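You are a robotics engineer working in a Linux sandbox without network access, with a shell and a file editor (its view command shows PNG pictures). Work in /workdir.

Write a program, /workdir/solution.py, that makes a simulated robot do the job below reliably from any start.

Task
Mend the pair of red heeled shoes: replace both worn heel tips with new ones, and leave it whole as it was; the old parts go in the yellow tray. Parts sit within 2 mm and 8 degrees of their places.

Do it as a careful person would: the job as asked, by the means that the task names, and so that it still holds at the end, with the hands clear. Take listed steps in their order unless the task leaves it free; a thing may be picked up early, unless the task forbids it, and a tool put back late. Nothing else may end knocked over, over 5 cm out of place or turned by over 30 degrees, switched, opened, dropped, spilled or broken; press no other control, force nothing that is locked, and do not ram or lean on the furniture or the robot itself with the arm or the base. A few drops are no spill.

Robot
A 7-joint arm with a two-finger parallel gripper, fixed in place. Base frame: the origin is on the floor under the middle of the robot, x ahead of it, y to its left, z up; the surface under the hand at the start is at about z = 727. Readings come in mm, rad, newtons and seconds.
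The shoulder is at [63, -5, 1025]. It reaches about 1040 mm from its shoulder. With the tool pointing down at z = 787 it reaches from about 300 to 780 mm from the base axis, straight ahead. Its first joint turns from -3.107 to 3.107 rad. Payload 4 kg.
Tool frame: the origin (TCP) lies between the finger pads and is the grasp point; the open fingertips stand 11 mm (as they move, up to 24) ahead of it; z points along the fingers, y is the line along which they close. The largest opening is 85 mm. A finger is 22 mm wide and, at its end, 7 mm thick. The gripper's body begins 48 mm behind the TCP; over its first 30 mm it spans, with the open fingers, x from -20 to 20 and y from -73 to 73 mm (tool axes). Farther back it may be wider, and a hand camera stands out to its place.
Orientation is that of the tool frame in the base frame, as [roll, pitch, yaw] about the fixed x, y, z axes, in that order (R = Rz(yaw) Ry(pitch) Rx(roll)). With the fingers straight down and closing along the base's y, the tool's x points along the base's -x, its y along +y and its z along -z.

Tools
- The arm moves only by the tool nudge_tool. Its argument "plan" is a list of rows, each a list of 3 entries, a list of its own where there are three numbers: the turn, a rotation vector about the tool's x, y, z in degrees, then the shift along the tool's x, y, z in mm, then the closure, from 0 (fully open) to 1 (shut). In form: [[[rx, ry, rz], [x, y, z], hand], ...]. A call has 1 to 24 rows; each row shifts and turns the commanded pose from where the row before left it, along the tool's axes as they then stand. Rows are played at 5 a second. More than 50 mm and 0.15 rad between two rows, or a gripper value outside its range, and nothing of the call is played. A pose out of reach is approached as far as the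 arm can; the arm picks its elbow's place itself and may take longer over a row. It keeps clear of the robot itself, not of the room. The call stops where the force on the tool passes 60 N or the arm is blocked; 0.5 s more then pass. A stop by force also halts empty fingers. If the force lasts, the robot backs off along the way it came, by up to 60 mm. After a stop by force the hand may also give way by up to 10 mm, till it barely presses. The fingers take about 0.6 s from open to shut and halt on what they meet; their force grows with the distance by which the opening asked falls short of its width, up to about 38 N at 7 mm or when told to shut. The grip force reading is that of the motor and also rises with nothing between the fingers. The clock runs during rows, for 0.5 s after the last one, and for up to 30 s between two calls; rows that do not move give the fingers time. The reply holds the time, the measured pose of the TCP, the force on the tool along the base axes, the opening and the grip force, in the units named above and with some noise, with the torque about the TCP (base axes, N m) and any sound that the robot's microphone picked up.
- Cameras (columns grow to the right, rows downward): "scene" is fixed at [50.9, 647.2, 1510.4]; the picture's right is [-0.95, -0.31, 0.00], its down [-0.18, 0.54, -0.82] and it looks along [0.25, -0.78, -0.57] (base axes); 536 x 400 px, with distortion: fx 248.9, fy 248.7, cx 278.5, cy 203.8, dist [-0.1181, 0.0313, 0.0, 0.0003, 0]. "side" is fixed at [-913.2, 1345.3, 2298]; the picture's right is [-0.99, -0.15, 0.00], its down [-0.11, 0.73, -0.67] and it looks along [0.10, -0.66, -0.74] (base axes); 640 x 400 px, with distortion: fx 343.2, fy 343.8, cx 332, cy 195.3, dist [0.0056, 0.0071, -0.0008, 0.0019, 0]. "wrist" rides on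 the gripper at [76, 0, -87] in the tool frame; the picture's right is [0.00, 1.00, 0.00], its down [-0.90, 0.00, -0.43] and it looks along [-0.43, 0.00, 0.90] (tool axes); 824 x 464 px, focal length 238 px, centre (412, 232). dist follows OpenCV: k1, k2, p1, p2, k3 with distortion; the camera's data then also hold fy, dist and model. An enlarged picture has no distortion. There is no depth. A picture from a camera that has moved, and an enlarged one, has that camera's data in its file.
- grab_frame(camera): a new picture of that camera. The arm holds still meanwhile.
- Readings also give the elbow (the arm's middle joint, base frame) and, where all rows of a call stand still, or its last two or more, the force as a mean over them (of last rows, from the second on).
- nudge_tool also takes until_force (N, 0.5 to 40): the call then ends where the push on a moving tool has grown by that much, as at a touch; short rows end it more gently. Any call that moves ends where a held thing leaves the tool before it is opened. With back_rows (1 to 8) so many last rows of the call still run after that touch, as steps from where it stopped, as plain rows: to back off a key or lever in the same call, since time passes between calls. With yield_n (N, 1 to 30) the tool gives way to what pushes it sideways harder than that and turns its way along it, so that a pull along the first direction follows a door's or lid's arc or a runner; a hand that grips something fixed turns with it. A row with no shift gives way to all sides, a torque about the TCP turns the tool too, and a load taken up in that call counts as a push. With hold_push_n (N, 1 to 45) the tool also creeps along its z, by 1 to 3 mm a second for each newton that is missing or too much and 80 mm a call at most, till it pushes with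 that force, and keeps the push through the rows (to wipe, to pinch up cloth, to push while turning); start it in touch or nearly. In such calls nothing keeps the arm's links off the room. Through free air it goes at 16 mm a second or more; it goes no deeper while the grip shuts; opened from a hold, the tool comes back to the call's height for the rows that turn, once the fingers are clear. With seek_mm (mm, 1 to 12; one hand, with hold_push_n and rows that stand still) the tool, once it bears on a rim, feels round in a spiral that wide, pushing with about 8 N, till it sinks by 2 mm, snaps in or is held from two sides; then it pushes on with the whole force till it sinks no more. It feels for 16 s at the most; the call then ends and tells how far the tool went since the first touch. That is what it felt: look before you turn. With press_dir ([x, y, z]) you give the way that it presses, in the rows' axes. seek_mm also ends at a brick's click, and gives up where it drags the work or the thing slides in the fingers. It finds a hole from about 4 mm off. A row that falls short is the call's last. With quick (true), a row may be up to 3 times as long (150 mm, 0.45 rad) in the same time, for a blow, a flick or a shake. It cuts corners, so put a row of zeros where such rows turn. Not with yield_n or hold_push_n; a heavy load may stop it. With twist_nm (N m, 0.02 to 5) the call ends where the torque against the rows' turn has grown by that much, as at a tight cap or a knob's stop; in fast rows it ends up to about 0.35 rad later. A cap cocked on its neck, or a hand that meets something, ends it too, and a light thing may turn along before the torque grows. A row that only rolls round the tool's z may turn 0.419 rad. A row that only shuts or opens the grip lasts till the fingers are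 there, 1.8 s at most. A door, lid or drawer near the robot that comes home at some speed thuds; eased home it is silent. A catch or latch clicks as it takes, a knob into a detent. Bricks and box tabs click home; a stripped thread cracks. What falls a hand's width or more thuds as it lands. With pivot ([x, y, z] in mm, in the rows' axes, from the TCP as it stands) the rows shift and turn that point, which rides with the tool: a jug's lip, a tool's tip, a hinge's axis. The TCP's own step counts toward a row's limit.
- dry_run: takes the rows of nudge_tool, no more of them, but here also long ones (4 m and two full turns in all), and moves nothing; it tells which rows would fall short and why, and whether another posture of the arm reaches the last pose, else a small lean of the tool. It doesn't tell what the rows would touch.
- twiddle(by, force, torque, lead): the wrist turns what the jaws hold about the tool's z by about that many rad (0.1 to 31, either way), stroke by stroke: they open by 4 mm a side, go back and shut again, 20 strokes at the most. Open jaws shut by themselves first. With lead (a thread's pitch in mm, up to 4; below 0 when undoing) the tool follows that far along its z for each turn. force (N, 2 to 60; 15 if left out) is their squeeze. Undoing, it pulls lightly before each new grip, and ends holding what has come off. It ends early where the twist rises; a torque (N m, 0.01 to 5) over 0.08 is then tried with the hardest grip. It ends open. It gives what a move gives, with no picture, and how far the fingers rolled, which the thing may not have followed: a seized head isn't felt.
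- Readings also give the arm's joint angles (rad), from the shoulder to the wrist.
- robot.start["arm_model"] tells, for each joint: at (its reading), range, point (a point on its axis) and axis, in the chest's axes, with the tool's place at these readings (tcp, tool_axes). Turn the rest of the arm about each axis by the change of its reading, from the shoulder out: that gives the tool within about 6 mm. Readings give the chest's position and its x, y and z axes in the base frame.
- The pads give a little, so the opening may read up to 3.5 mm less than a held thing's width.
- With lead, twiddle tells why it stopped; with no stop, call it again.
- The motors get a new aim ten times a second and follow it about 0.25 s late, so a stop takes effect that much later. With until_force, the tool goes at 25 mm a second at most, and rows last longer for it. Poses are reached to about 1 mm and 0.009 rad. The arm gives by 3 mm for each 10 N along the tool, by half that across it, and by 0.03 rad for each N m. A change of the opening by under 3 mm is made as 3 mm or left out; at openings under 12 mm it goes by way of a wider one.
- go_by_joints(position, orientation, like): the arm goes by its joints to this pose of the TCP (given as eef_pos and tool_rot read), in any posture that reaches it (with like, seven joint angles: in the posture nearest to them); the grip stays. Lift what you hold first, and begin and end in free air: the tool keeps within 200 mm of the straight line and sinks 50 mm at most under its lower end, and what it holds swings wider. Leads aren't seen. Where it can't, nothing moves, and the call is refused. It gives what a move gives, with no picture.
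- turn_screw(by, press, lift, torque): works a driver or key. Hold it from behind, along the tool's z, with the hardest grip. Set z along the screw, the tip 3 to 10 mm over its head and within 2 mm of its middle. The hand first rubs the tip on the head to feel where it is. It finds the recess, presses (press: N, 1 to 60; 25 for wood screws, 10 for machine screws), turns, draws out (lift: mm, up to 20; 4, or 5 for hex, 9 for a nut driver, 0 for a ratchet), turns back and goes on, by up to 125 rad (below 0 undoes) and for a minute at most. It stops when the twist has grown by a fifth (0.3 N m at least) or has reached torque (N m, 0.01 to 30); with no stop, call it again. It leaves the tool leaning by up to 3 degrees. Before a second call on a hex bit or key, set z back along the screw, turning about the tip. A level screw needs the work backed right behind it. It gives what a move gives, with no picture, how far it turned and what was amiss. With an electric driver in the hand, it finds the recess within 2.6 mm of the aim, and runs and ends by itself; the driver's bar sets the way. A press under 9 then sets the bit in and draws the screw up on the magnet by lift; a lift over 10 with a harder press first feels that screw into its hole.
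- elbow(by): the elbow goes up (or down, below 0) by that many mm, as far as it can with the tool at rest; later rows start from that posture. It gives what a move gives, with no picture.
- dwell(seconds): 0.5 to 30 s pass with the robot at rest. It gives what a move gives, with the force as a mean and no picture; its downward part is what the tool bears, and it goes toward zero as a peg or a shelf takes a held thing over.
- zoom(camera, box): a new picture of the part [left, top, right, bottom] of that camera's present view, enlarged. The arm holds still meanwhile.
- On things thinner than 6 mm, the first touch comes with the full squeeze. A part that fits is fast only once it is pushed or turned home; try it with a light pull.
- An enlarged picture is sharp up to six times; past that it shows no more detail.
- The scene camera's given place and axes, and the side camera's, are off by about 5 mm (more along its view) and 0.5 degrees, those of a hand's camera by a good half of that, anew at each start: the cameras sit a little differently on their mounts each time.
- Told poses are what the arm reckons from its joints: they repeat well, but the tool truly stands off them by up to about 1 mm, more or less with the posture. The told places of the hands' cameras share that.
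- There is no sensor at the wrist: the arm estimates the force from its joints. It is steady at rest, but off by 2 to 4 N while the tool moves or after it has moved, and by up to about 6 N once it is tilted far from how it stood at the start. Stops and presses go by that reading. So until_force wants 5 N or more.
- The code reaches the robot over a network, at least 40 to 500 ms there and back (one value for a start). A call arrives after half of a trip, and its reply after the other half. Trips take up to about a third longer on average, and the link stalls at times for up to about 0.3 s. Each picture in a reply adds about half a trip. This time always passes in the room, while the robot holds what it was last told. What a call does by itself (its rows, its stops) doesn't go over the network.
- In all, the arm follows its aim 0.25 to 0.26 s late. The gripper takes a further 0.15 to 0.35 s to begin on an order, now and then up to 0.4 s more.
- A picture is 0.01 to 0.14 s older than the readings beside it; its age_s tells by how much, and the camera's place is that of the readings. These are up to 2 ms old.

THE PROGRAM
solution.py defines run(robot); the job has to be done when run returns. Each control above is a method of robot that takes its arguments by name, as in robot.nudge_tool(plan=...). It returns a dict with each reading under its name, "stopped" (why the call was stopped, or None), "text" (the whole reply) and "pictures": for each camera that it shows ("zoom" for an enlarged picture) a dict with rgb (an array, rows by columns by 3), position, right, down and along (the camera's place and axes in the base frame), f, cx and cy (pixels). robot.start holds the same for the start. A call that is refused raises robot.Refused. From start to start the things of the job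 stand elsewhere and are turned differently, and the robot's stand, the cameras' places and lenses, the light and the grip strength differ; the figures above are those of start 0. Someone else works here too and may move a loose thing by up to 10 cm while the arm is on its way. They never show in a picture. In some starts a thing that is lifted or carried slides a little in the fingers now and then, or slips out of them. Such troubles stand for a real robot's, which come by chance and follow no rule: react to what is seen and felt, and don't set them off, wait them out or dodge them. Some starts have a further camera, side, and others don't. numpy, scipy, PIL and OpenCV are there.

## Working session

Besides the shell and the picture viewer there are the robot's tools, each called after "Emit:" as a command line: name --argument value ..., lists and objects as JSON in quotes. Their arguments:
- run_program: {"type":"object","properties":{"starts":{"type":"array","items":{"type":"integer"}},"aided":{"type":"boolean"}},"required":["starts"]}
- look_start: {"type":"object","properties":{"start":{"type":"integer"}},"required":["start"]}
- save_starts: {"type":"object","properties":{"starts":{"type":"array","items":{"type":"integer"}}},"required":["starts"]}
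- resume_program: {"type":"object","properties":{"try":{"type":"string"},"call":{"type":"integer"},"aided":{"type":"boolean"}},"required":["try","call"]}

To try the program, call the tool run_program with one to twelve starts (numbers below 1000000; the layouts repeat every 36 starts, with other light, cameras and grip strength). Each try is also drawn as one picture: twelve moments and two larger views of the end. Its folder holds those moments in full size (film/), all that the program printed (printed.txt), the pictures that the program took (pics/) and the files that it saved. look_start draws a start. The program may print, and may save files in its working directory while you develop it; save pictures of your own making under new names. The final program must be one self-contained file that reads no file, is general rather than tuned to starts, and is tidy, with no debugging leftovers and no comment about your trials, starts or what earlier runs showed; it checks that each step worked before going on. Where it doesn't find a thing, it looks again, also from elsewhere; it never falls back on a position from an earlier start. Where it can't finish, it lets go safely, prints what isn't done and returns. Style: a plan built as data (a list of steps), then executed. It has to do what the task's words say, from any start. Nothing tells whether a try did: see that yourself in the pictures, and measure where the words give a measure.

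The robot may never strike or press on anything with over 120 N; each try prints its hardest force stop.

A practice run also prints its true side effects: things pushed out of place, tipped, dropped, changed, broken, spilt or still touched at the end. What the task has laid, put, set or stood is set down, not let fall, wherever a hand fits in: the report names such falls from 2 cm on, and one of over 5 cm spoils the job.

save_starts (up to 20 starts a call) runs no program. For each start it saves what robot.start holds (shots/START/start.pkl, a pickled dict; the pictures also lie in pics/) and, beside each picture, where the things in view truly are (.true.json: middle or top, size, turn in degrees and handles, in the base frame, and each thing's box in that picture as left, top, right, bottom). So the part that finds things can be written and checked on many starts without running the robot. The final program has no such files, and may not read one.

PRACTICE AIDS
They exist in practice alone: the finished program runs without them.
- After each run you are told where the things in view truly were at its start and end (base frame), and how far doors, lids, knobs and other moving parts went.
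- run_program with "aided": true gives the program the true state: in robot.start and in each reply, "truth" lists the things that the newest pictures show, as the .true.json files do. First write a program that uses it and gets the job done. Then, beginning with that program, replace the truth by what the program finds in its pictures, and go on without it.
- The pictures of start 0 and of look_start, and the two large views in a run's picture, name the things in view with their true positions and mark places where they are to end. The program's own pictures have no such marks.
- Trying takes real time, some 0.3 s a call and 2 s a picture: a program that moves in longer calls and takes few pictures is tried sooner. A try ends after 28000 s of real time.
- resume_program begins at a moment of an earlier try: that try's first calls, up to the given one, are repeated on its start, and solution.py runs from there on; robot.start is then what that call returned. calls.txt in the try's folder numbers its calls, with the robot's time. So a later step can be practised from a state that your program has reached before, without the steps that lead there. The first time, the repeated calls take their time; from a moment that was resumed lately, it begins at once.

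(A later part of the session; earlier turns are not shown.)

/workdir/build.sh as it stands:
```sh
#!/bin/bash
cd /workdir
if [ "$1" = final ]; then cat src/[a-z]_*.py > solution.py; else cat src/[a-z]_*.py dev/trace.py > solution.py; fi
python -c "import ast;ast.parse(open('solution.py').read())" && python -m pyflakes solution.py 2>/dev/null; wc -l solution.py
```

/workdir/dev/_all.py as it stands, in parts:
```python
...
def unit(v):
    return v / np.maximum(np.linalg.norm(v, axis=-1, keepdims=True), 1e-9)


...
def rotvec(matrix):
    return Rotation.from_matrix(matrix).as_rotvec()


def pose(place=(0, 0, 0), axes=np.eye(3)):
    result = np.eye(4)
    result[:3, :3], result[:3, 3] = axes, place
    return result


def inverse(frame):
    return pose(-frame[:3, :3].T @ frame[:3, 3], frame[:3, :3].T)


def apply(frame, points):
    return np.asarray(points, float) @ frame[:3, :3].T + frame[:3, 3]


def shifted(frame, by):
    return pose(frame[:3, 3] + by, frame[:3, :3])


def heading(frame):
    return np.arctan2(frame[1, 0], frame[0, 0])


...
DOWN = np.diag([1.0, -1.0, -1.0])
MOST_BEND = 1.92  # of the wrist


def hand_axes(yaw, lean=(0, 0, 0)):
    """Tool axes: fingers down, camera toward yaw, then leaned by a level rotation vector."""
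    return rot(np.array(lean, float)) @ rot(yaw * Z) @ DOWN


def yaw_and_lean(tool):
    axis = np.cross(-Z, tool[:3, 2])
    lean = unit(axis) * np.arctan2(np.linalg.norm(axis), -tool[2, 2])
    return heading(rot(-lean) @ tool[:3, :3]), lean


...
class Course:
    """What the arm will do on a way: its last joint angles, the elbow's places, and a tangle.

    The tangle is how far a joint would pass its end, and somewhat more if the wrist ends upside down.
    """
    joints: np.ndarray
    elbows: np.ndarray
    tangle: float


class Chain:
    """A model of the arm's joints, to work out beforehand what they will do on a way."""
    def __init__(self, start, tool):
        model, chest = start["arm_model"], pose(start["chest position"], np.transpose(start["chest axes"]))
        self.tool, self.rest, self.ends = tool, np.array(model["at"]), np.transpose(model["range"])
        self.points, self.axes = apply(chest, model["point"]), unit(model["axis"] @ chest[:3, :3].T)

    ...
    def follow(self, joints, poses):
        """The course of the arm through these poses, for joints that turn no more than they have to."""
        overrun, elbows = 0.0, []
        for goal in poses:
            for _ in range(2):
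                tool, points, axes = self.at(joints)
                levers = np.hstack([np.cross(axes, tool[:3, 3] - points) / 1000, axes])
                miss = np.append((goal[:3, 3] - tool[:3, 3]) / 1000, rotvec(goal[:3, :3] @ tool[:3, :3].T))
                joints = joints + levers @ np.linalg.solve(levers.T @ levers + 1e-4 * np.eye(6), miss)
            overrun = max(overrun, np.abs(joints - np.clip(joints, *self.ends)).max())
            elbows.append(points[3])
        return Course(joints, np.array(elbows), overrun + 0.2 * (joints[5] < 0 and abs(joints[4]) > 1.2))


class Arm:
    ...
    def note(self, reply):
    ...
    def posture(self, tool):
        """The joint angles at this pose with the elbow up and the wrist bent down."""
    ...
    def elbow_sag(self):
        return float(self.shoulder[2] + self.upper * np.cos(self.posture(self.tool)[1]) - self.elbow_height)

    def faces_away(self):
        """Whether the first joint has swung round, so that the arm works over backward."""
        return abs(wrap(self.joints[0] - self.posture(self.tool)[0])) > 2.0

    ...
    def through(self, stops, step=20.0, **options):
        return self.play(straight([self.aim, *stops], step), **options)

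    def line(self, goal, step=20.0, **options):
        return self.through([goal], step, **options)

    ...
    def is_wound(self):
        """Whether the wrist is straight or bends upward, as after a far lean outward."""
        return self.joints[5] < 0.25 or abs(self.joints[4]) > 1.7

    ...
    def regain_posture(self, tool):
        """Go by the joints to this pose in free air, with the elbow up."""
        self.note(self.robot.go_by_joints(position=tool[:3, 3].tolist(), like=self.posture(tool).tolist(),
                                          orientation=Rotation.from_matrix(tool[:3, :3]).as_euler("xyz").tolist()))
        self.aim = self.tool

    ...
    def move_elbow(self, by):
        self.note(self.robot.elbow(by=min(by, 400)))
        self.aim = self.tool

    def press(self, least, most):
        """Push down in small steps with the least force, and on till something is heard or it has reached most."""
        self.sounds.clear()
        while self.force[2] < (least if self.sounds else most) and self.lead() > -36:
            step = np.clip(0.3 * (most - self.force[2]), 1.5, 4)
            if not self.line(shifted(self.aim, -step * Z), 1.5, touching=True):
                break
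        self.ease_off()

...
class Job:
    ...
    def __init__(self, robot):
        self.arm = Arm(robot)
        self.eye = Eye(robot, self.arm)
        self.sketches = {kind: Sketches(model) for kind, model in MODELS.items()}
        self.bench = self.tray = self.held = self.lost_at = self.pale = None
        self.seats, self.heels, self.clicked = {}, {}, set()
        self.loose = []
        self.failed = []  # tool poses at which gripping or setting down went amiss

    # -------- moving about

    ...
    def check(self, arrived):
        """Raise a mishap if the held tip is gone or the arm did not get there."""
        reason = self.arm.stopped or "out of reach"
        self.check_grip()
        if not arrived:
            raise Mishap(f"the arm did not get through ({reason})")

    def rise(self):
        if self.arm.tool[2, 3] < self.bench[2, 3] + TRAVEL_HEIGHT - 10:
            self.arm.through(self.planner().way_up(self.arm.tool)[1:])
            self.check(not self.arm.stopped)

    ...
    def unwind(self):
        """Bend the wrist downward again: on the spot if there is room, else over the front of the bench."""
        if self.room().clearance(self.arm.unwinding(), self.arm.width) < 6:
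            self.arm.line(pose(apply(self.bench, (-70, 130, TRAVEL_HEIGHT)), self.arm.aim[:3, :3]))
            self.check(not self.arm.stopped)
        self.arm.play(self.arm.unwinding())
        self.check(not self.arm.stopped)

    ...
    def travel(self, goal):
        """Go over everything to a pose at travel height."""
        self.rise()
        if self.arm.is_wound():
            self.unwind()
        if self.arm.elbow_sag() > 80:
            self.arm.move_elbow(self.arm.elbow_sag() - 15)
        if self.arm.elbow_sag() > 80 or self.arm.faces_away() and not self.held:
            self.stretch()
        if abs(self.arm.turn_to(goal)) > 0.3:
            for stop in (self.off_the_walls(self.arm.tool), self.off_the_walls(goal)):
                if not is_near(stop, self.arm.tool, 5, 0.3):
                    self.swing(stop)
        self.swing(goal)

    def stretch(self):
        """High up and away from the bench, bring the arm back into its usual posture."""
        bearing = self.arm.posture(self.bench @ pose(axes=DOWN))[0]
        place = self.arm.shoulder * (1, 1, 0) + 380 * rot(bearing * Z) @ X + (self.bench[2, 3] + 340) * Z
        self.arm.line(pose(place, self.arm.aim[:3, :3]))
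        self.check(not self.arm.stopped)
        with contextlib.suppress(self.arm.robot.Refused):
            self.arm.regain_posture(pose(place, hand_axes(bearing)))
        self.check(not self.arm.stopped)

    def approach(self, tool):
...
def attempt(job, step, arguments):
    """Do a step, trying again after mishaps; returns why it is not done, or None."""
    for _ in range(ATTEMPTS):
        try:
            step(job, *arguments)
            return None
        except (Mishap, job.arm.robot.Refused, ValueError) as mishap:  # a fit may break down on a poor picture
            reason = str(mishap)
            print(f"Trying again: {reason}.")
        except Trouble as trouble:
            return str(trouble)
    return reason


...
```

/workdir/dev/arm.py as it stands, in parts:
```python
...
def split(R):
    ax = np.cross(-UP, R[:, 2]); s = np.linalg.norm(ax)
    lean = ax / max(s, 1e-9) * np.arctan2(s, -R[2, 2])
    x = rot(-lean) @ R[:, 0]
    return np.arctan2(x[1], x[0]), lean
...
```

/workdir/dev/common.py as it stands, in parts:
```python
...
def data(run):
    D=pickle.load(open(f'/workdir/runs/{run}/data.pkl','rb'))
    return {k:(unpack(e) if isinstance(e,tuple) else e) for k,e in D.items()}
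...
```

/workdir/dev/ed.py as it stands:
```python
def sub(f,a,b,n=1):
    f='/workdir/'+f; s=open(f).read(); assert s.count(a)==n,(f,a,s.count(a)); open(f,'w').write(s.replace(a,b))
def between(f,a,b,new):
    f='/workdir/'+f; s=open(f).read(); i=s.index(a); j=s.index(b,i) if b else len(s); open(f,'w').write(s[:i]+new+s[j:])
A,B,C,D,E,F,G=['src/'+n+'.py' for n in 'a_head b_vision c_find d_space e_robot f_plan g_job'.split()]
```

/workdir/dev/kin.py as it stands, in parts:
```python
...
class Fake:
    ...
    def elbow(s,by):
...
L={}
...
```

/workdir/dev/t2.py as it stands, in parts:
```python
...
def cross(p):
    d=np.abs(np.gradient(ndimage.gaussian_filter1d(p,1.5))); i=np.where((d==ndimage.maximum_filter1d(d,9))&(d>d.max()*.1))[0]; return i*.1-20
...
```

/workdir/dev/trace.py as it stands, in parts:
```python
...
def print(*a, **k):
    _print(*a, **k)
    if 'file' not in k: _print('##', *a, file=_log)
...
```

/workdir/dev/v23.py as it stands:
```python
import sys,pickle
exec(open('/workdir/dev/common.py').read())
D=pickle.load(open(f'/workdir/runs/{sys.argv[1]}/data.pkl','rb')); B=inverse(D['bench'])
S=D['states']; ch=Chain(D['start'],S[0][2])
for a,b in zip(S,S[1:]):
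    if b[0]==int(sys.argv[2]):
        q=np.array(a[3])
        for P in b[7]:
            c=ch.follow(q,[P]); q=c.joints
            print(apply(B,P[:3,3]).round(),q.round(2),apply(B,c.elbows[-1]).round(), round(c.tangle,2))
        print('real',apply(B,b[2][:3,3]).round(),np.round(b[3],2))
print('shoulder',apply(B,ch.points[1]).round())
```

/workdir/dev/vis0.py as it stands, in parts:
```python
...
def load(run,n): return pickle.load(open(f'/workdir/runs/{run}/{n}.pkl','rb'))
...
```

Emit:
resume_program --try "056_start138" --call 122

```text
start 138: the program ran to its end; ended at 232 s after 10 calls; force stops 0; side effects: ht tip1 is still touched; picture: runs/058_start138/film.png
truly, at the start (base frame, mm): black heel tip middle [360.0, 503.0, 740.0], turned -45.0 degrees; black heel tip middle [523.0, 277.0, 741.0], turned 107.0 degrees; worn heel tip middle [522.0, 347.0, 871.0], turned 84.0 degrees; worn heel tip middle [418.0, 358.0, 871.0], turned 84.0 degrees; scrap top [671.0, 353.0, 735.0], turned -6.0 degrees
truly, at the end (base frame, mm): black heel tip middle [418.0, 358.0, 871.0], turned 84.0 degrees; black heel tip middle [403.0, 373.0, 912.0], turned 126.0 degrees; worn heel tip middle [678.0, 382.0, 745.0], turned 173.0 degrees; worn heel tip middle [667.0, 323.0, 745.0], turned 84.0 degrees; scrap top [671.0, 353.0, 735.0], turned -6.0 degrees; blue centre cleat middle [149.0, 331.0, 749.0], turned -6.0 degrees; short orange stud middle [103.0, 336.0, 751.0], turned -6.0 degrees; yellow tray middle [671.0, 353.0, 745.0], turned -6.0 degrees; short orange stud middle [57.0, 341.0, 751.0], turned -6.0 degrees
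6 [543.0, 272.2, 851.6] [1.13, 0.85, 1.03, 2.24, -2.22, 0.92, -1.03] [204.1, 284.2, 1300.0] ['time: 221.0']
10 [542.3, 271.9, 932.8] [1.2, 0.59, 1.08, 2.18, -1.92, 0.7, -1.24] [154.9, 219.1, 1370.8] ['time: 222.6']
12 [491.7, 301.7, 932.6] [1.4, 0.54, 1.11, 2.27, -2.04, 0.6, -1.2] [107.0, 216.9, 1383.2] ['time: 223.9']
13 [465.4, 316.8, 931.6] [1.51, 0.53, 1.13, 2.31, -2.11, 0.54, -1.19] [81.9, 214.8, 1385.9] ['time: 224.9']
14 [441.3, 331.3, 932.0] [1.62, 0.52, 1.15, 2.33, -2.17, 0.48, -1.18] [59.1, 212.9, 1388.0] ['time: 225.9']
15 [415.1, 346.5, 931.8] [1.74, 0.51, 1.17, 2.35, -2.24, 0.42, -1.19] [32.9, 210.2, 1388.9] ['time: 227.0']
16 [389.8, 362.1, 931.5] [1.9, 0.56, 1.27, 2.36, -2.2, 0.42, -1.33] [-4.0, 220.8, 1377.0] ['time: 228.4']
17 [388.1, 363.1, 931.3] [1.9, 0.56, 1.27, 2.36, -2.2, 0.42, -1.33] [-6.1, 221.0, 1376.9] ['time: 229.6', "out of reach, approached as far as the arm can: row 1 (row 1: the arm would meet the robot's body; short by 27.0 mm and 0.0 rad)"]
18 [388.1, 363.1, 931.2] [1.9, 0.56, 1.27, 2.36, -2.2, 0.42, -1.33] [-6.1, 221.0, 1376.9] ['time: 230.6', "out of reach, approached as far as the arm can: row 1 (row 1: the arm would meet the robot's body; short by 30.0 mm and 0.0 rad)"]
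21 [388.1, 363.1, 931.2] [1.9, 0.56, 1.27, 2.36, -2.2, 0.42, -1.33] [-6.1, 221.0, 1376.9] ['time: 231.6', "out of reach, approached as far as the arm can: row 1 (row 1: the arm would meet the robot's body; short by 30.0 mm and 0.0 rad)"]
```

```bash
cd /workdir && python - <<'EOF'
import pickle,glob,re,numpy as np
rows=pickle.load(open('/tmp/rows.pkl','rb'))
for r in sorted(rows,key=lambda r:-r[5][0])[:14]: print(r[0],r[1],r[5].round(2))
EOF
grep -H "SHORT" runs/0[34]*/log.txt runs/05[01]*/log.txt | sed 's/:.*SHORT//; s/runs.//; s/.log.txt//; s/  */ /g' | uniq | head -40
```

```text
056_start131 1 [ 2.01 -0.28  1.35  1.48  0.28  1.71  2.52]
056_start138 128 [ 1.89  1.69  2.63  1.95 -0.95  1.58 -2.27]
056_start138 123 [ 1.89  1.64  2.3   2.35 -1.79  1.73 -2.19]
056_start138 126 [ 1.89  1.88  2.5   1.61 -1.13  1.75 -2.76]
056_start138 125 [ 1.88  1.56  2.37  2.3  -1.71  1.74 -2.19]
056_start138 99 [ 1.84  0.84  0.64  2.4  -0.03 -0.61  2.44]
056_start138 146 [ 1.71  1.05  2.27  1.73 -0.89  1.85 -2.83]
056_start138 102 [ 1.7   0.86  0.95  1.72 -0.81  1.02 -0.55]
056_start138 92 [ 1.69  0.35  0.73  2.28  0.24 -0.18  2.59]
056_start140 1 [ 1.66  0.15 -0.04  1.42  0.    1.57  1.44]
056_start138 93 [ 1.66  0.45  0.65  2.09  0.24 -0.08  2.52]
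056_start138 16 [ 1.62  0.45  0.82  1.76 -0.36  1.09  0.78]
054_start117 102 [ 1.61  0.93  0.51  1.31 -0.48  1.02 -1.7 ]
056_start138 101 [ 1.61  0.79  0.78  1.72 -0.68  0.92 -0.01]
035_start52 [-3.06, -0.953, -1.871, 1.18, -0.89, 1.569, 0.894]
051_start102 [0.019, 1.199, -1.628, 1.349, -1.613, -1.463, 3.061]
051_start102 [-0.361, 1.302, -1.623, 1.723, -1.536, -0.789, 3.056]
051_start102 [-0.393, 1.258, -1.541, 1.742, -1.564, -0.642, 3.058]
051_start102 [-0.421, 1.258, -1.503, 1.763, -1.557, -0.538, 3.063]
051_start102 [-0.419, 1.241, -1.482, 1.761, -1.573, -0.515, 3.065]
051_start102 [-0.218, 1.508, -2.489, 2.07, -1.52, -1.792, 3.058]
051_start102 [-0.216, 1.503, -2.484, 2.065, -1.524, -1.794, 3.058]
051_start102 [-0.218, 1.506, -2.482, 2.068, -1.522, -1.792, 3.058]
051_start102 [-0.195, 1.52, -2.506, 2.068, -1.511, -1.827, 3.058]
051_start102 [-0.199, 1.524, -2.508, 2.077, -1.51, -1.822, 3.053]
051_start102 [-0.173, 1.559, -2.55, 2.084, -1.494, -1.861, 3.06]
051_start102 [-0.209, 1.539, -2.51, 2.086, -1.51, -1.806, 3.058]
051_start102 [-0.213, 1.545, -2.513, 2.093, -1.506, -1.801, 3.058]
051_start102 [-0.215, 1.55, -2.517, 2.096, -1.508, -1.796, 3.054]
051_start102 [-0.246, 1.531, -2.484, 2.094, -1.522, -1.747, 3.054]
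051_start102 [-0.105, 1.504, -2.639, 2.091, -1.574, -1.984, 3.058]
051_start102 [-0.061, 1.522, -2.679, 2.087, -1.559, -2.049, 3.065]
051_start102 [-0.061, 1.522, -2.679, 2.087, -1.559, -2.047, 3.065]
051_start102 [-0.068, 1.529, -2.686, 2.091, -1.562, -2.042, 3.063]
051_start102 [-0.061, 1.538, -2.702, 2.101, -1.559, -2.053, 3.058]
051_start102 [-0.066, 1.543, -2.707, 2.107, -1.564, -2.046, 3.053]
051_start102 [-0.072, 1.553, -2.717, 2.105, -1.569, -2.04, 3.063]
051_start102 [-0.065, 1.564, -2.735, 2.11, -1.569, -2.051, 3.058]
051_start102 [-0.072, 1.574, -2.745, 2.11, -1.576, -2.044, 3.065]
051_start102 [-0.077, 1.58, -2.751, 2.115, -1.58, -2.039, 3.063]
051_start102 [-0.068, 1.587, -2.766, 2.126, -1.574, -2.049, 3.058]
051_start102 [-0.073, 1.597, -2.777, 2.126, -1.581, -2.042, 3.065]
051_start102 [-0.068, 1.606, -2.793, 2.131, -1.583, -2.051, 3.06]
051_start102 [-0.073, 1.614, -2.801, 2.138, -1.585, -2.042, 3.06]
051_start102 [-0.066, 1.627, -2.817, 2.142, -1.583, -2.049, 3.067]
051_start102 [-0.072, 1.632, -2.822, 2.147, -1.588, -2.044, 3.061]
051_start102 [-0.075, 1.639, -2.829, 2.149, -1.592, -2.039, 3.06]
051_start102 [-0.066, 1.646, -2.845, 2.159, -1.588, -2.049, 3.054]
051_start102 [-0.072, 1.655, -2.854, 2.159, -1.597, -2.042, 3.061]
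051_start102 [-0.063, 1.663, -2.868, 2.162, -1.595, -2.051, 3.056]
051_start102 [-0.068, 1.672, -2.876, 2.168, -1.595, -2.042, 3.056]
051_start102 [-0.061, 1.682, -2.894, 2.173, -1.599, -2.049, 3.063]
051_start102 [-0.066, 1.689, -2.899, 2.178, -1.602, -2.044, 3.06]
051_start102 [-0.059, 1.698, -2.916, 2.182, -1.604, -2.051, 3.054]
```

```bash
cd /workdir && ls runs/056_start138/pics | head -5; ls runs/056_start138/film | head -30; ls shots/30 2>/dev/null; python - <<'EOF'
import pickle,glob,numpy as np
for f in sorted(glob.glob('/workdir/shots/*/start.pkl'),key=lambda f:int(f.split('/')[-2]))[:36]:
    s=pickle.load(open(f,'rb')); print(f.split('/')[-2],np.round(s['joint angles'],1).tolist(),np.round(s['pictures']['scene']['position']).astype(int).tolist(),'side' in s['pictures'], end=' | ')
EOF
```

```text
000_scene.json
000_scene.png
000_side.json
000_side.png
000_wrist.json
00_0s.png
01_23s.png
02_42s.png
03_59s.png
04_77s.png
05_96s.png
06_121s.png
07_153s.png
08_186s.png
09_219s.png
10_264s.png
11_300s.png
pics
start.pkl
0 [0.5, 0.5, -0.2, 1.2, 0.1, 1.5, 2.5] [51, 647, 1510] True | 1 [0.2, 0.2, 0.6, 1.4, -0.1, 1.6, -2.8] [220, 497, 1347] True | 2 [-0.1, 0.5, -0.8, 1.2, 0.4, 1.6, 2.6] [52, -497, 1351] True | 3 [0.0, 0.3, -0.6, 1.4, 0.1, 1.5, 2.6] [51, 648, 1522] True | 4 [0.9, 0.1, -0.0, 1.4, 0.0, 1.7, 2.2] [402, 498, 1521] True | 5 [-0.3, 0.5, 0.5, 1.2, -0.2, 1.5, -2.4] [222, 497, 1346] True | 6 [-0.3, 0.1, 0.4, 1.4, -0.0, 1.6, -2.5] [53, -499, 1349] True | 7 [-0.2, 0.5, -0.8, 1.2, 0.4, 1.6, 2.6] [223, 499, 1363] True | 8 [-0.3, 0.4, -1.0, 1.5, 0.3, 1.4, 2.5] [52, 649, 1345] True | 9 [2.1, -0.4, 1.3, 1.6, 0.4, 1.7, 2.4] [220, 498, 1505] True | 10 [-0.6, 0.4, -1.1, 1.4, 0.4, 1.6, 2.6] [222, 498, 1352] True | 11 [1.0, 0.3, 0.1, 1.4, -0.0, 1.4, 2.2] [220, 647, 1359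] True | 12 [-0.5, 0.3, 0.4, 1.4, -0.1, 1.5, -2.2] [52, 647, 1364] True | 13 [0.0, 0.3, 0.5, 1.4, -0.2, 1.5, -2.7] [221, 648, 1519] True | 14 [-0.1, 0.5, 0.6, 1.3, -0.3, 1.5, -2.4] [51, 647, 1358] True | 15 [0.2, 0.2, -0.4, 1.4, 0.1, 1.5, 2.5] [220, 648, 1347] True | 16 [0.0, 0.2, 0.6, 1.5, -0.1, 1.5, -2.5] [221, 648, 1517] True | 17 [0.5, 0.4, -0.2, 1.1, 0.1, 1.6, 2.5] [399, -647, 1361] True | 18 [-0.7, 0.2, 0.1, 1.4, -0.0, 1.5, -2.4] [50, 647, 1348] True | 19 [-0.8, 0.5, -1.4, 1.5, 0.5, 1.5, 2.6] [51, 648, 1507] True | 20 [0.8, 0.2, -0.0, 1.5, 0.0, 1.4, 2.3] [399, 647, 1355] True | 21 [-0.7, 0.4, -1.2, 1.4, 0.4, 1.6, 2.6] [222, 647, 1349] True | 22 [-0.1, 0.3, -0.7, 1.4, 0.2, 1.6, 2.6] [52, -498, 1509] True | 23 [1.5, 0.1, -0.0, 1.6, 0.0, 1.4, 1.7] [51, 648, 1522] True | 24 [-0.8, 0.4, -1.4, 1.5, 0.4, 1.5, 2.5] [222, 500, 1518] True | 25 [-0.2, 0.2, 0.4, 1.2, -0.1, 1.7, -2.5] [50, 497, 1364] True | 26 [1.1, 0.3, 0.0, 1.4, -0.0, 1.5, 2.1] [400, -497, 1517] True | 27 [-0.4, 0.2, 0.3, 1.3, -0.1, 1.7, -2.4] [402, 498, 1360] True | 28 [0.9, 0.3, 0.0, 1.4, -0.0, 1.5, 2.2] [222, -648, 1347] True | 29 [0.2, 0.2, 0.6, 1.4, -0.1, 1.5, -2.7] [52, 498, 1352] True | 30 [-0.7, 0.4, -1.2, 1.5, 0.4, 1.5, 2.7] [220, -496, 1356] True | 31 [0.7, 0.4, 0.0, 1.1, -0.0, 1.6, 2.4] [222, 500, 1520] True | 32 [1.2, 0.1, -0.0, 1.5, 0.0, 1.6, 1.9] [51, 648, 1358] True | 33 [0.9, 0.3, 0.0, 1.4, -0.0, 1.4, 2.2] [401, 649, 1506] True | 34 [0.5, 0.5, -0.2, 1.2, 0.1, 1.5, 2.4] [402, 648, 1345] True | 35 [0.6, 0.2, -0.2, 1.4, 0.0, 1.5, 2.4] [52, 649, 1346] True | 
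```

```bash
cd /workdir && cat runs/056_start138/pics/000_scene.json | tr -d ' \n' | cut -c1-200; echo; python - <<'EOF'
import cv2,numpy as np
a=cv2.imread('/workdir/runs/056_start138/pics/000_side.png'); b=cv2.imread('/workdir/runs/058_start138/film.png')
print(a.shape,b.shape)
b=b[-400:,:640]
cv2.imwrite('/workdir/v/x138.png',np.hstack([cv2.resize(a,(int(a.shape[1]*400/a.shape[0]),400)),b]))
EOF
```

```text
{"position":[221.7,-647.8,1354.2],"right":[0.806,-0.5919,0.0],"down":[-0.3612,-0.4919,-0.7922],"along":[0.4689,0.6385,-0.6103],"f":276.3,"cx":278.5,"cy":203.8,"fy":276.1,"dist":[-0.1181,0.0313,0.0,0.0

(400, 640, 3) (1000, 1280, 3)
```

View /workdir/v/x138.png

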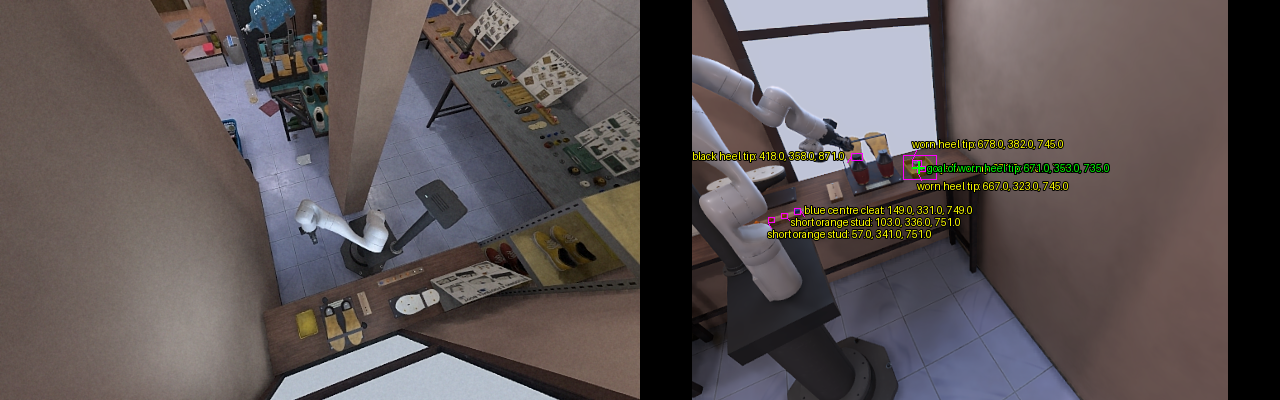

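```bash
cd /workdir && cat src/[a-z]_*.py > solution.py && python - <<'EOF'
import pickle
D=pickle.load(open('/workdir/runs/056_start138/data.pkl','rb')); s=D['start']
open('/workdir/solution.py','a').write('''
START=%r
def run(robot):
    class R:
        start=START
        def __getattr__(s,n): return getattr(robot,n)
    arm=Arm(R()); arm.note(robot.start); arm.aim=arm.tool
    def show(n,r=None): print(n, np.round(arm.joints,2).tolist(), round(arm.elbow_sag(),1), arm.tool[:3,3], r and [l for l in r['text'].splitlines() if l.startswith(('time','out','stop'))])
    show('start',robot.start)
    for by in (100, -60, None, -60, 400, 30):
        r=robot.elbow(by=by or arm.elbow_sag()); arm.note(r); show(by,r)
    for q1 in (1.5,1.8,2.0,2.2,2.5,-1.5,-1.8,-2.0,-2.2,-2.5):
        arm.aim=arm.tool
        b0=arm.posture(arm.tool)[0]
        P=[pose(arm.shoulder*(1,1,0)+450*rot(b*Z)@X+1100*Z,hand_axes(b)) for b in np.linspace(b0,q1,12)]
        steps=[inverse(a)@b for a,b in zip([arm.aim]+P,P)]
        r=robot.dry_run(plan=[[np.degrees(rotvec(s[:3,:3])).tolist(),s[:3,3].tolist(),0.3] for s in steps])
        print(q1,[l[:200] for l in r['text'].splitlines()][-2:])
'''%({k:s[k] for k in s},))
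EOF
```

```text
(no output)
```

Emit:
resume_program --try "056_start138" --call 16

```text
start 138: the program ran to its end; ended at 43 s after 16 calls; force stops 0; side effects: none; picture: runs/059_start138/film.png
truly, at the start (base frame, mm): black heel tip middle [360.0, 503.0, 740.0], turned -45.0 degrees; black heel tip middle [523.0, 277.0, 741.0], turned 107.0 degrees; worn heel tip middle [522.0, 347.0, 871.0], turned 84.0 degrees; worn heel tip middle [418.0, 358.0, 871.0], turned 84.0 degrees; scrap top [671.0, 353.0, 735.0], turned -6.0 degrees
truly, at the end (base frame, mm): black heel tip middle [360.0, 503.0, 740.0], turned -45.0 degrees; black heel tip middle [523.0, 277.0, 741.0], turned 107.0 degrees; worn heel tip middle [522.0, 347.0, 871.0], turned 84.0 degrees; worn heel tip middle [418.0, 358.0, 871.0], turned 84.0 degrees; scrap top [671.0, 353.0, 735.0], turned -6.0 degrees; blue centre cleat middle [149.0, 331.0, 749.0], turned -6.0 degrees; short orange stud middle [103.0, 336.0, 751.0], turned -6.0 degrees; short orange stud middle [57.0, 341.0, 751.0], turned -6.0 degrees; short orange stud middle [12.0, 346.0, 751.0], turned -6.0 degrees; short orange stud middle [-34.0, 351.0, 751.0], turned -6.0 degrees
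start [1.62, 0.45, 0.82, 1.76, -0.36, 1.09, 0.78] 14.8 [271.  368.4 946. ] ['time: 26.1']
100 [1.26, 0.38, 0.28, 1.74, -0.12, 1.04, 0.53] 1.3 [270.8 368.8 945.6] ['time: 28.2', 'out of reach, approached as far as the arm can: row 1']
-60 [1.86, 0.65, 1.3, 1.76, -0.66, 1.25, 1.08] 60.2 [270.6 368.9 945.8] ['time: 31.2']
None [1.42, 0.4, 0.52, 1.75, -0.22, 1.05, 0.63] 4.5 [270.7 369.  945.9] ['time: 33.7']
-60 [1.86, 0.65, 1.31, 1.76, -0.66, 1.26, 1.08] 61.3 [270.5 368.9 945.5] ['time: 36.2']
400 [1.42, 0.4, 0.52, 1.75, -0.22, 1.05, 0.63] 4.7 [270.7 369.  945.9] ['time: 38.7', 'out of reach, approached as far as the arm can: row 1']
30 [1.42, 0.4, 0.52, 1.75, -0.22, 1.05, 0.63] 5.3 [270.7 368.8 945.7] ['time: 39.9', 'out of reach, approached as far as the arm can: row 1']
1.5 ['every row is in reach']
1.8 ['every row is in reach']
2.0 ['every row is in reach']
2.2 ['every row is in reach']
2.5 ['every row is in reach']
-1.5 ['every row is in reach']
-1.8 ['every row is in reach']
-2.0 ['every row is in reach']
-2.2 ['every row is in reach']
-2.5 ['every row is in reach']
```

```bash
cd /workdir && cat src/[a-z]_*.py > solution.py && python - <<'EOF'
import pickle
D=pickle.load(open('/workdir/runs/056_start138/data.pkl','rb')); s=D['start']
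open('/workdir/solution.py','a').write('''
START=%r
def run(robot):
    class R:
        start=START
        def __getattr__(s,n): return getattr(robot,n)
    arm=Arm(R()); arm.note(robot.start); arm.aim=arm.tool; arm.closure=1.0
    def show(n): print(n, np.round(arm.joints,2).tolist(), round(arm.elbow_sag(),1), arm.tool[:3,3], arm.stopped)
    show('start')
    d=arm.tool[:3,3]-arm.shoulder; b=np.arctan2(d[1],d[0]); goal=pose(arm.tool[:3,3],hand_axes(b))
    for k in range(3):
        try:
            arm.regain_posture(goal); show('regained'); break
        except robot.Refused as e: print('refused',e)
        if k==0: arm.line(pose(arm.tool[:3,3],hand_axes(yaw_and_lean(arm.tool)[0]))); show('upright')
        else: arm.line(shifted(arm.aim,100*np.cross(unit(d),Z))); show('right')
'''%({k:s[k] for k in s},))
EOF
sed -n 1,200p dev/kin.py | cut -c1-200 | head -75
```

```text
"""kinematics-only stress: python dev/kin.py SRC N"""
import sys,pickle,glob,os,time,json
os.environ['OMP_NUM_THREADS']=os.environ['OPENBLAS_NUM_THREADS']='1'
SRC=sys.argv[1]
exec(compile(''.join(open(f).read() for f in sorted(glob.glob(f'/workdir/{SRC}/[a-z]_*.py'))),'all','exec'))
np.set_printoptions(precision=2, suppress=True, linewidth=200)
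exec('class Kin'+open('/workdir/dev/v23.py').read().split('class Kin')[1].split('def calls')[0])
class Fake:
    class Refused(Exception): pass
    def __init__(s,start):
        s.start=dict(start); s.K=Kin(start); s.q=np.array(start['joint angles']); s.aim=s.K.tool; s.w=85; s.thing=0; s.t=0; s.track=[]; s.hold=0
    def reply(s):
        T,P,A=s.K.fk(s.q); s.t+=.8; s.hold+=.8*(s.thing>0 and s.w==s.thing)
        return {'eef_pos':T[:3,3],'tool_rot':Rotation.from_matrix(T[:3,:3]).as_euler('xyz'),'contact_force':[0,0,0],'grip_width':s.w,'joint angles':s.q.tolist(),'elbow':P[3],'stopped':None,'text':'','
    def go(s,goal):
        lo,hi=s.K.range.T; q0=s.q
        for _ in range(3):
            W=np.ones(7)
            for _ in range(3):
                q=s.K.step(s.q,goal,W,it=1); bad=((q<lo-1e-6)|(q>hi+1e-6))
                if not bad.any(): break
                W[bad]*=np.clip((np.clip(q,lo,hi)-s.q)[bad]/((q-s.q)[bad]+1e-12),0,1)*.3
            d=np.clip(q,lo,hi)-s.q; s.q=s.q+d*min(1,.5/(np.abs(d).max()+1e-9))
        T,P,A=s.K.fk(s.q); s.track.append((s.q,P[3],T,s.w)); return np.abs(s.q-q0).max()
    def nudge_tool(s,plan,**k):
        assert 1<=len(plan)<=24
        for r,t,c in plan:
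            r=np.radians(r)
            if np.linalg.norm(t)>50 or np.linalg.norm(r)>(.419 if np.linalg.norm(t)<.01 and np.linalg.norm(r[:2])<1e-3 else .15): raise s.Refused('row too far')
        for r,t,c in plan:
            s.aim=s.aim@pose(t,rot(np.radians(r))); dt=max(.2,s.go(s.aim)); s.w=max(85.3*(1-c),s.thing); s.t+=dt; s.hold+=dt*(s.thing>0 and s.w==s.thing)
        T=s.K.fk(s.q)[0]
        if np.greater(apart(T,s.aim),(2.5,.02)).any(): s.aim=T; s.short=getattr(s,'short',0)+1
        if VERB: s.say(len(plan))
        return s.reply()
    def say(s,n):
        T=inverse(s.B)@s.K.fk(s.q)[0]; import traceback
        print(n,T[:3,3].round(),'yaw',round(np.degrees(yaw_and_lean(T)[0])),'lean',round(np.degrees(lean_of(T))),s.q,apply(inverse(s.B),s.K.fk(s.q)[1][3]).round(),'w%.0f'%s.w,getattr(s,'short',0),'.'.
    def elbow(s,by):
        if abs(by)>400: raise s.Refused('by')
        z0=s.K.fk(s.q)[1][3][2]; lo,hi=s.K.range.T
        for _ in range(100):
            T,J=s.K.jac(s.q); n=np.linalg.svd(J)[2][-1]*.05; z=s.K.fk(s.q)[1][3][2]
            q=max((s.K.step(s.q+k*n,s.aim,it=1) for k in(1,-1)),key=lambda q:np.sign(by)*s.K.fk(q)[1][3][2])
            if np.sign(by)*(s.K.fk(q)[1][3][2]-z)<.1 or abs(z-z0)>=abs(by) or (q<lo-.01).any() or (q>hi+.01).any(): break
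            s.q=q
        s.t+=1; s.hold+=(s.thing>0 and s.w==s.thing); s.elbows=getattr(s,'elbows',0)+1
        if VERB: s.say('E')
        return s.reply()
    def go_by_joints(s,position,orientation,like):
        s.jumps=getattr(s,'jumps',0)+1
        if s.q[5]<0: raise s.Refused('no')
        s.aim=pose(position,Rotation.from_euler('xyz',orientation).as_matrix()); s.q=s.K.step(np.array(like),s.aim); return s.reply()
class KJob(Job):
    def __init__(s,robot):
        s.arm=Arm(robot); s.r=robot; s.hist=[]
        s.bench=s.tray=s.held=s.lost_at=s.pale=None; s.seats,s.heels,s.clicked={}, {}, set(); s.loose=[]; s.failed=[]
    def examine_again(s,tip,least): tip.quality=.9; return tip
    def measure_held(s): return True
    def close_on(s,kind,frame,tool,width): s.r.thing=width-1.5; Job.close_on(s,kind,frame,tool,width)
    def find_new_tips(s):
        s.r.thing=0; t=s.loose[-1]; up=t.frame[2,:3]
        best=max(STABLE+[rot(.98*Y)],key=lambda a:a[2]@up)[2]; ax=np.cross(best,up); ang=np.arctan2(np.linalg.norm(ax),best@up)
        p=apply(t.frame,(0,0,-5)); p[2]=s.bench[2,3]; t.frame=stood_on(p,t.frame[:3,:3]@rot(unit(ax)*ang))
        s.hist.append(f"{up.round(2)}>{best.round(1)}@{apply(inverse(s.bench),p)[:2].round()}/{np.degrees(wrap(np.arctan2(*(t.frame[1::-1,2] if abs(best[2])<.9 else t.frame[1::-1,0]))-heading(s.bench)
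        if len(s.hist)>7: raise Trouble('FAIL')
        s.look_from(*s.planner().lookout(t.frame)); return [t]
STABLE=[np.eye(3),rot(.61*X),rot(-.61*X),rot(np.pi/2*X),rot(-np.pi/2*X),rot(np.pi/2*Y),rot(np.pi*Y)]
L={}
for r in sorted(glob.glob('/workdir/runs/0[345]*_start*/log.txt')):
    import re
    m=re.search(r'bench \[([^\]]*)\] ([-\d.]+)',open(r).read())
    if m: L[int(r.split('start')[-1].split('/')[0])%36]=pose(np.array(m[1].split(),float),rot(np.radians(float(m[2]))*Z))
VERB=False
def trial(seed):
```

Emit:
resume_program --try "056_start138" --call 128

```text
start 138: the program ran to its end; ended at 248 s after 3 calls; force stops 0; side effects: ht tip1 is still touched; picture: runs/060_start138/film.png
truly, at the start (base frame, mm): black heel tip middle [360.0, 503.0, 740.0], turned -45.0 degrees; black heel tip middle [523.0, 277.0, 741.0], turned 107.0 degrees; worn heel tip middle [522.0, 347.0, 871.0], turned 84.0 degrees; worn heel tip middle [418.0, 358.0, 871.0], turned 84.0 degrees; scrap top [671.0, 353.0, 735.0], turned -6.0 degrees
truly, at the end (base frame, mm): black heel tip middle [418.0, 358.0, 871.0], turned 84.0 degrees; black heel tip middle [348.0, 249.0, 1044.0], turned -50.0 degrees; worn heel tip middle [678.0, 382.0, 745.0], turned 173.0 degrees; worn heel tip middle [667.0, 323.0, 745.0], turned 84.0 degrees; scrap top [671.0, 353.0, 735.0], turned -6.0 degrees; blue centre cleat middle [149.0, 331.0, 749.0], turned -6.0 degrees; short orange stud middle [103.0, 336.0, 751.0], turned -6.0 degrees; short orange stud middle [57.0, 341.0, 751.0], turned -6.0 degrees
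start [1.89, 1.69, 2.63, 1.95, -0.95, 1.58, -2.27] 454.7 [ 347.8  248.6 1070.9] None
refused it found no way there; nothing moved
upright [1.67, 0.78, 1.92, 1.62, -0.74, 1.78, -2.42] 119.5 [ 348.6  248.1 1071.5] None
regained [0.74, 0.17, 0.04, 1.59, -0.0, 1.38, 0.0] 0.4 [ 347.7  248.8 1070.3] None
```

```bash
cd /workdir && sed -n 75,200p dev/kin.py | cut -c1-260
```

```text
def trial(seed):
    g=np.random.default_rng(seed); n=seed%36; st=pickle.load(open(f'/workdir/shots/{n}/start.pkl','rb'))
    r=Fake(st); j=KJob(r); B=r.B=j.bench=L[n]; j.seats={k:seat_of(B,k) for k in(1,-1)}; j.heels={1:BARE,-1:BARE}; j.tray=Tray(B@pose((22,-200,0)),1,0)
    r.aim=j.arm.nearest(pose(apply(B,(-41,52,215)),hand_axes(heading(B)))); q=j.arm.posture(r.aim); q[2]+=g.uniform(-.5,.5); r.q=np.clip(r.K.step(q,r.aim,it=8),*r.K.range.T); j.arm.note(r.reply()); j.arm.aim=j.arm.tool
    while 1:
        p=(g.uniform(-100,190),g.uniform(-400,330),0) if g.random()<.6 else (g.uniform(-100,-55),g.uniform(-120,280),0)
        f=B@stood_on(np.array(p),rot(g.uniform(0,7)*Z)@STABLE[g.choice(7,p=[.1,.35,.35,.05,.05,.05,.05])])
        if Room(B,[(j.tray.frame,TRAY)]).distance(apply(f,TIP_HULL)+4*Z,3)>=3: break
    j.loose=[Tip(NEW,f,.9)]; side=g.choice([1,-1]); ev=[]; t0=time.process_time()
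    for _ in range(4):
        try:
            if j.heels[side]==BARE:
                j.take_new_tip(j.seats[side]); j.clicked={side}; j.insert(side); r.thing=0
            j.look_from(35,side*52); j.look_from(70,200); break
        except (Mishap,r.Refused) as e: ev.append(str(e)[-22:])
        except Trouble as e: ev.append('T:'+str(e)[:22]); break
    else: ev.append('FAIL')
    Q=np.array([t[0] for t in r.track]); E=apply(inverse(B),np.array([t[1] for t in r.track]))
    if VERB: print([(apply(inverse(B),t[2][:3,3]).round(),round(t[3])) for t in r.track if Room(B).clearance([t[2]],t[3],0)<-.75])
    room=Room(B); clear=min(room.clearance([t[2]],t[3],0) for t in r.track[::2])
    return dict(seed=seed,hist=j.hist[:5] if ev else len(j.hist),ev=ev,ey=E[:,1].min().round(),ez=E[:,2].min().round(),lean=round(np.degrees(max(lean_of(t[2]) for t in r.track))),bend=Q[:,5].min().round(2),end=r.q[5].round(2),lim=int((np.abs(Q[:,[4,6]]).max(1)
if __name__=='__main__':
    if sys.argv[2][0]=='v': VERB=True; print(trial(int(sys.argv[2][1:]))); sys.exit()
    import multiprocessing as mp
    R=mp.Pool().map(trial,range(*map(int,sys.argv[2].split(':'))) if ':' in sys.argv[2] else eval(sys.argv[2]+','),1)
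    for x in R:
        if x['ev'] or x['ey']<-370 or x['end']<0 or x['ez']<250 or x['short'] or x['jumps'] or x['clear']<-.75: print(*[f'{k} {v}' for k,v in x.items()])
    print('n',len(R),'fail',sum('FAIL' in str(x['ev']) for x in R),'wall',sum(x['ey']<-390 for x in R),'mirrored',sum(x['bend']<0 for x in R),sum(x['end']<0 for x in R),'lim',sum(x['lim']>0 for x in R),*[f'{k} {np.mean([x[k] for x in R]):.2f}' for k in('elbows
```

```bash
cd /workdir && cp -r src src_056 && cd dev && cat > e_mast.py <<'EOF'
from ed import *
K='dev/kin.py'
between(K,"exec('class Kin'","class Fake",'''class Kin:
    def __init__(s,start):
        s.tool=pose(start['eef_pos'],Rotation.from_euler('xyz',start['tool_rot']).as_matrix()); s.c=Chain(start,s.tool)
        s.range=np.array(start['arm_model']['range']); s.range[0,1]=1.9
    def fk(s,q): return s.c.at(q)
    def jac(s,q):
        T,P,A=s.fk(q); return T,np.hstack([np.cross(A,T[:3,3]-P)/1000,A]).T
    def step(s,q,goal,W=np.ones(7),it=4):
        for _ in range(it):
            T,J=s.jac(q); e=np.append((goal[:3,3]-T[:3,3])/1000,rotvec(goal[:3,:3]@T[:3,:3].T))
            q=q+W*(J.T@np.linalg.solve((J*W)@J.T+1e-4*np.eye(6),e))
        return q
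''')
sub(K,"L[int(r.split('start')[-1].split('/')[0])%36]=","L[int(r.split('start')[-1].split('/')[0])]=")
sub(K,"VERB=False\n","VERB=False\nL=[L[k] for k in sorted(L) if k<142 and heading(L[k])>float(os.environ.get('YAW',-9))]\n")
sub(K,"j.bench=L[n]","j.bench=L[seed%len(L)]")
sub(K,"q[2]+=g.uniform(-.5,.5)","q[2]+=g.uniform(-1.2,1.2)")
sub(K,"for _ in range(4):\n        try:\n","for _ in range(4):\n        try:\n            if hasattr(j,'recover'): j.recover()\n")
sub(K,"s.failed=[]","s.failed=[]; s.cramped=False")

sub(E,'''MOST_BEND = 1.92  # of the wrist
''','''MOST_BEND = 1.92  # of the wrist
MOST_SWIVEL = 1.87  # of the first joint to the left, where the shoulder meets the robot's mast
MOST_SAG = 80.0  # of the elbow below its highest place
''')
sub(E,'''        self.points, self.axes = apply(chest''','''        self.ends[1, 0] = MOST_SWIVEL
        self.points, self.axes = apply(chest''')
sub(E,'The tangle is how far a joint would pass its end,','The tangle is how far the joints would pass their ends,')
sub(E,'''        overrun, elbows = 0.0, []
''','''        overrun, elbows = 0 * joints, []
''')
sub(E,'''            overrun = max(overrun, np.abs(joints - np.clip(joints, *self.ends)).max())
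''','''            overrun = np.maximum(overrun, np.abs(joints - np.clip(joints, *self.ends)))
''')
sub(E,'overrun + 0.2 *','overrun.sum() + 0.2 *')
sub(E,'''    def press(self, least, most):''','''    def raise_elbow(self):
        if self.elbow_sag() > 12 and abs(self.joints[2]) > 0.6:
            self.move_elbow(self.elbow_sag())

    def press(self, least, most):''')
sub(G,'''        self.failed = []  # tool poses at which gripping or setting down went amiss
''','''        self.failed = []  # tool poses at which gripping or setting down went amiss
        self.cramped = False  # whether a move has fallen short in the arm's present posture
''')
sub(G,'''        reason = self.arm.stopped or "out of reach"
''','''        reason = self.arm.stopped or "out of reach"
        self.cramped |= not (arrived or self.arm.stopped)
''')
sub(G,'''        if self.arm.is_wound():
            self.unwind()
        if self.arm.elbow_sag() > 80:
            self.arm.move_elbow(self.arm.elbow_sag() - 15)
        if self.arm.elbow_sag() > 80 or self.arm.faces_away() and not self.held:
''','''        self.arm.raise_elbow()
        if self.arm.is_wound() and self.arm.elbow_sag() < MOST_SAG:
            self.unwind()
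            self.arm.raise_elbow()
        if self.arm.elbow_sag() > MOST_SAG or self.arm.faces_away() and not self.held:
''')
sub(G,'''        self.arm.line(pose(place, self.arm.aim[:3, :3]))
        self.check(not self.arm.stopped)
        with contextlib.suppress(self.arm.robot.Refused):
            self.arm.regain_posture(pose(place, hand_axes(bearing)))
        self.check(not self.arm.stopped)
''','''        self.arm.through([pose(place, self.arm.aim[:3, :3]), pose(place, hand_axes(yaw_and_lean(self.arm.aim)[0]))])
        self.check(not self.arm.stopped)
        with contextlib.suppress(self.arm.robot.Refused):
            self.arm.regain_posture(pose(place, hand_axes(bearing)))
        self.cramped = False
        self.check(not self.arm.stopped)

    def recover(self):
        """Do not try a move that fell short again from the same posture."""
        if self.cramped and self.bench is not None:
            self.rise()
            self.stretch()
''')
sub(G,'''            step(job, *arguments)
''','''            job.recover()
            step(job, *arguments)
''')
EOF
python e_mast.py; cd ..; nproc; for s in src_056 src; do echo $s; YAW=1.2 timeout 280 python dev/kin.py $s 0:120 | cut -c1-260 | tail -12; done
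```

```text
2
src_056
seed 4 hist ['[0.  0.57 0.82]>[0. 0.6 0.8]@[ 186. -339.]/154'] ev ['T:the fingers have no ro'] ey 176.0 ez 492.0 lean 15 bend 1.32 end 1.39 lim 0 short 0 elbows 0 jumps 0 clear 0 t 3 hold 0 cpu 25
seed 62 hist ['[-1. 0. 0.]>[-1. 0. 0.]@[-65. -9.]/-82', '[-1.  -0.  0.04]>[-1. 0. 0.]@[-30. 240.]/34', '[-0.83 -0.  0.56]>[-0.8 0.  0.6]@[ -0. 242.]/94'] ev ['through (out of reach)'] ey 114.0 ez 424.0 lean 47 bend -0.95 end 1.04 lim 11 short 1 elbows 1 jumps 
seed 72 hist 2 ev [] ey 95.0 ez 421.0 lean 30 bend 0.04 end 1.09 lim 17 short 0 elbows 1 jumps 1 clear 0 t 71 hold 27 cpu 2
seed 79 hist 2 ev [] ey -53.0 ez 208.0 lean 48 bend -0.58 end 1.06 lim 0 short 0 elbows 1 jumps 0 clear 0 t 77 hold 34 cpu 3
seed 100 hist 1 ev [] ey 95.0 ez 380.0 lean 42 bend 0.02 end 1.09 lim 0 short 1 elbows 0 jumps 0 clear 0 t 39 hold 16 cpu 1
seed 117 hist 2 ev [] ey -1.0 ez 466.0 lean 37 bend 0.48 end 0.99 lim 3 short 1 elbows 0 jumps 0 clear 0 t 73 hold 31 cpu 18
n 120 fail 0 wall 0 mirrored 14 0 lim 5 elbows 0.17 t 49.83 hold 18.41 cpu 2.62
src
seed 4 hist ['[0.  0.57 0.82]>[0. 0.6 0.8]@[ 186. -339.]/154'] ev ['T:the fingers have no ro'] ey 153.0 ez 512.0 lean 15 bend 1.2 end 1.31 lim 0 short 0 elbows 1 jumps 0 clear 0 t 5 hold 0 cpu 26
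seed 72 hist 2 ev [] ey 95.0 ez 421.0 lean 30 bend 0.04 end 1.09 lim 17 short 0 elbows 1 jumps 1 clear 0 t 72 hold 27 cpu 2
seed 112 hist ['[ 0.  -0.57 0.82]>[ 0. -0.6 0.8]@[ -67. -116.]/121'] ev ['through (out of reach)'] ey 169.0 ez 525.0 lean 50 bend -0.73 end 1.08 lim 22 short 2 elbows 1 jumps 1 clear 0 t 48 hold 24 cpu 1
n 120 fail 0 wall 0 mirrored 12 0 lim 5 elbows 0.84 t 50.87 hold 18.16 cpu 2.74
```

```bash
cd /workdir && ./build.sh && YAW=1.2 python dev/kin.py src v112 | cut -c1-170 | head -24; (timeout 3000 python dev/kin.py src 0:600 > /tmp/kin_all.txt 2>&1 &)
```

```text
2046 solution.py
E [-41.  52. 215.] yaw 0 lean 0 [ 0.56  0.59  0.    1.35 -0.    1.2   0.89] [-230.  276.  638.] w85 0 find_new_tips.look_from.travel.raise_elbow
6 [-126. -117.  215.] yaw 0 lean 0 [ 0.29  0.86  0.02  0.84 -0.02  1.44  1.18] [-252.  169.  565.] w85 0 find_new_tips.look_from.travel.swing
23 [ -77. -105.  215.] yaw 121 lean 50 [ 0.41  0.51  0.11  1.95  0.59 -0.22  2.6 ] [-276.  283.  657.] w41 0 pick_up.approach.travel.swing
8 [ -77. -105.   62.] yaw 121 lean 50 [ 0.54  0.88  0.31  2.02  0.35 -0.65  2.73] [-179.  203.  557.] w41 0 pick_up.approach.through
2 [ -77. -105.   50.] yaw 121 lean 50 [ 0.54  0.91  0.31  2.01  0.34 -0.68  2.73] [-174.  197.  547.] w41 0 pick_up.close_on.close_on.through
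5 [ -77. -105.   26.] yaw 121 lean 50 [ 0.55  0.97  0.31  2.    0.31 -0.73  2.74] [-163.  185.  525.] w41 0 pick_up.close_on.close_on.feel
3 [ -77. -105.   26.] yaw 121 lean 50 [ 0.55  0.97  0.31  2.    0.31 -0.73  2.74] [-163.  185.  525.] w32 0 pick_up.close_on.close_on.grip
21 [ 58. 209. 171.] yaw 121 lean 50 [ 1.9   0.61  0.85  2.3  -0.75 -0.28  3.05] [-152.  561.  632.] w32 1 pick_up.through
7 [ 55. 189. 196.] yaw 121 lean 50 [ 1.9   0.55  0.94  2.28 -0.65 -0.21  3.05] [-170.  552.  646.] w32 2 rise.through
21 [-135.  167.  340.] yaw 121 lean 0 [ 0.66  0.17  0.13  1.58 -0.02  1.4   3.03] [-328.  409.  704.] w32 2 stretch.through
21 [  0. -46. 215.] yaw 90 lean 15 [ 0.41  0.73 -0.38  1.18  0.49  1.12  2.17] [-239.  218.  604.] w32 2 carry.travel.swing
1 [  0. -46. 181.] yaw 90 lean 15 [ 0.41  0.76 -0.36  1.24  0.51  1.04  2.14] [-233.  211.  596.] w32 2 carry
3 [  0. -46. 181.] yaw 90 lean 15 [ 0.41  0.76 -0.36  1.24  0.51  1.04  2.14] [-233.  211.  596.] w32 2 seek
3 [  0. -46. 181.] yaw 90 lean 15 [ 0.41  0.76 -0.36  1.24  0.51  1.04  2.14] [-233.  211.  596.] w44 2 open_to
3 [  0. -46. 217.] yaw 90 lean 15 [ 0.41  0.73 -0.38  1.18  0.48  1.12  2.17] [-239.  219.  605.] w44 2 travel.rise.through
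15 [-41. -52. 215.] yaw 0 lean 0 [ 0.41  0.81 -0.11  0.94  0.08  1.39  0.95] [-225.  197.  580.] w44 2 travel.swing
8 [ -6. 200. 215.] yaw 0 lean 0 [ 0.72  0.44 -0.16  1.63  0.08  1.08  0.55] [-246.  340.  671.] w44 2 travel.swing
[]
{'seed': 112, 'hist': ['[ 0.  -0.57 0.82]>[ 0. -0.6 0.8]@[ -67. -116.]/121'], 'ev': ['through (out of reach)'], 'ey': np.float64(169.0), 'ez': np.float64(525.0), 'lean': 
```

Emit:
run_program --starts '[138]'

```text
start 138: the program ran to its end; ended at 226 s after 125 calls; force stops 0; side effects: none; picture: runs/061_start138/film.png
truly, at the start (base frame, mm): black heel tip middle [360.0, 503.0, 740.0], turned -45.0 degrees; black heel tip middle [523.0, 277.0, 741.0], turned 107.0 degrees; worn heel tip middle [522.0, 347.0, 871.0], turned 84.0 degrees; worn heel tip middle [418.0, 358.0, 871.0], turned 84.0 degrees; scrap top [671.0, 353.0, 735.0], turned -6.0 degrees
truly, at the end (base frame, mm): black heel tip middle [522.0, 347.0, 870.0], turned 84.0 degrees; black heel tip middle [418.0, 358.0, 871.0], turned 84.0 degrees; worn heel tip middle [678.0, 384.0, 745.0], turned 174.0 degrees; worn heel tip middle [667.0, 323.0, 745.0], turned 84.0 degrees; scrap top [671.0, 353.0, 735.0], turned -6.0 degrees; yellow tray middle [671.0, 353.0, 745.0], turned -6.0 degrees; blue centre cleat middle [149.0, 331.0, 749.0], turned -6.0 degrees; short orange stud middle [103.0, 336.0, 751.0], turned -6.0 degrees
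Both heels have new tips, and the worn ones are in the yellow tray.
```

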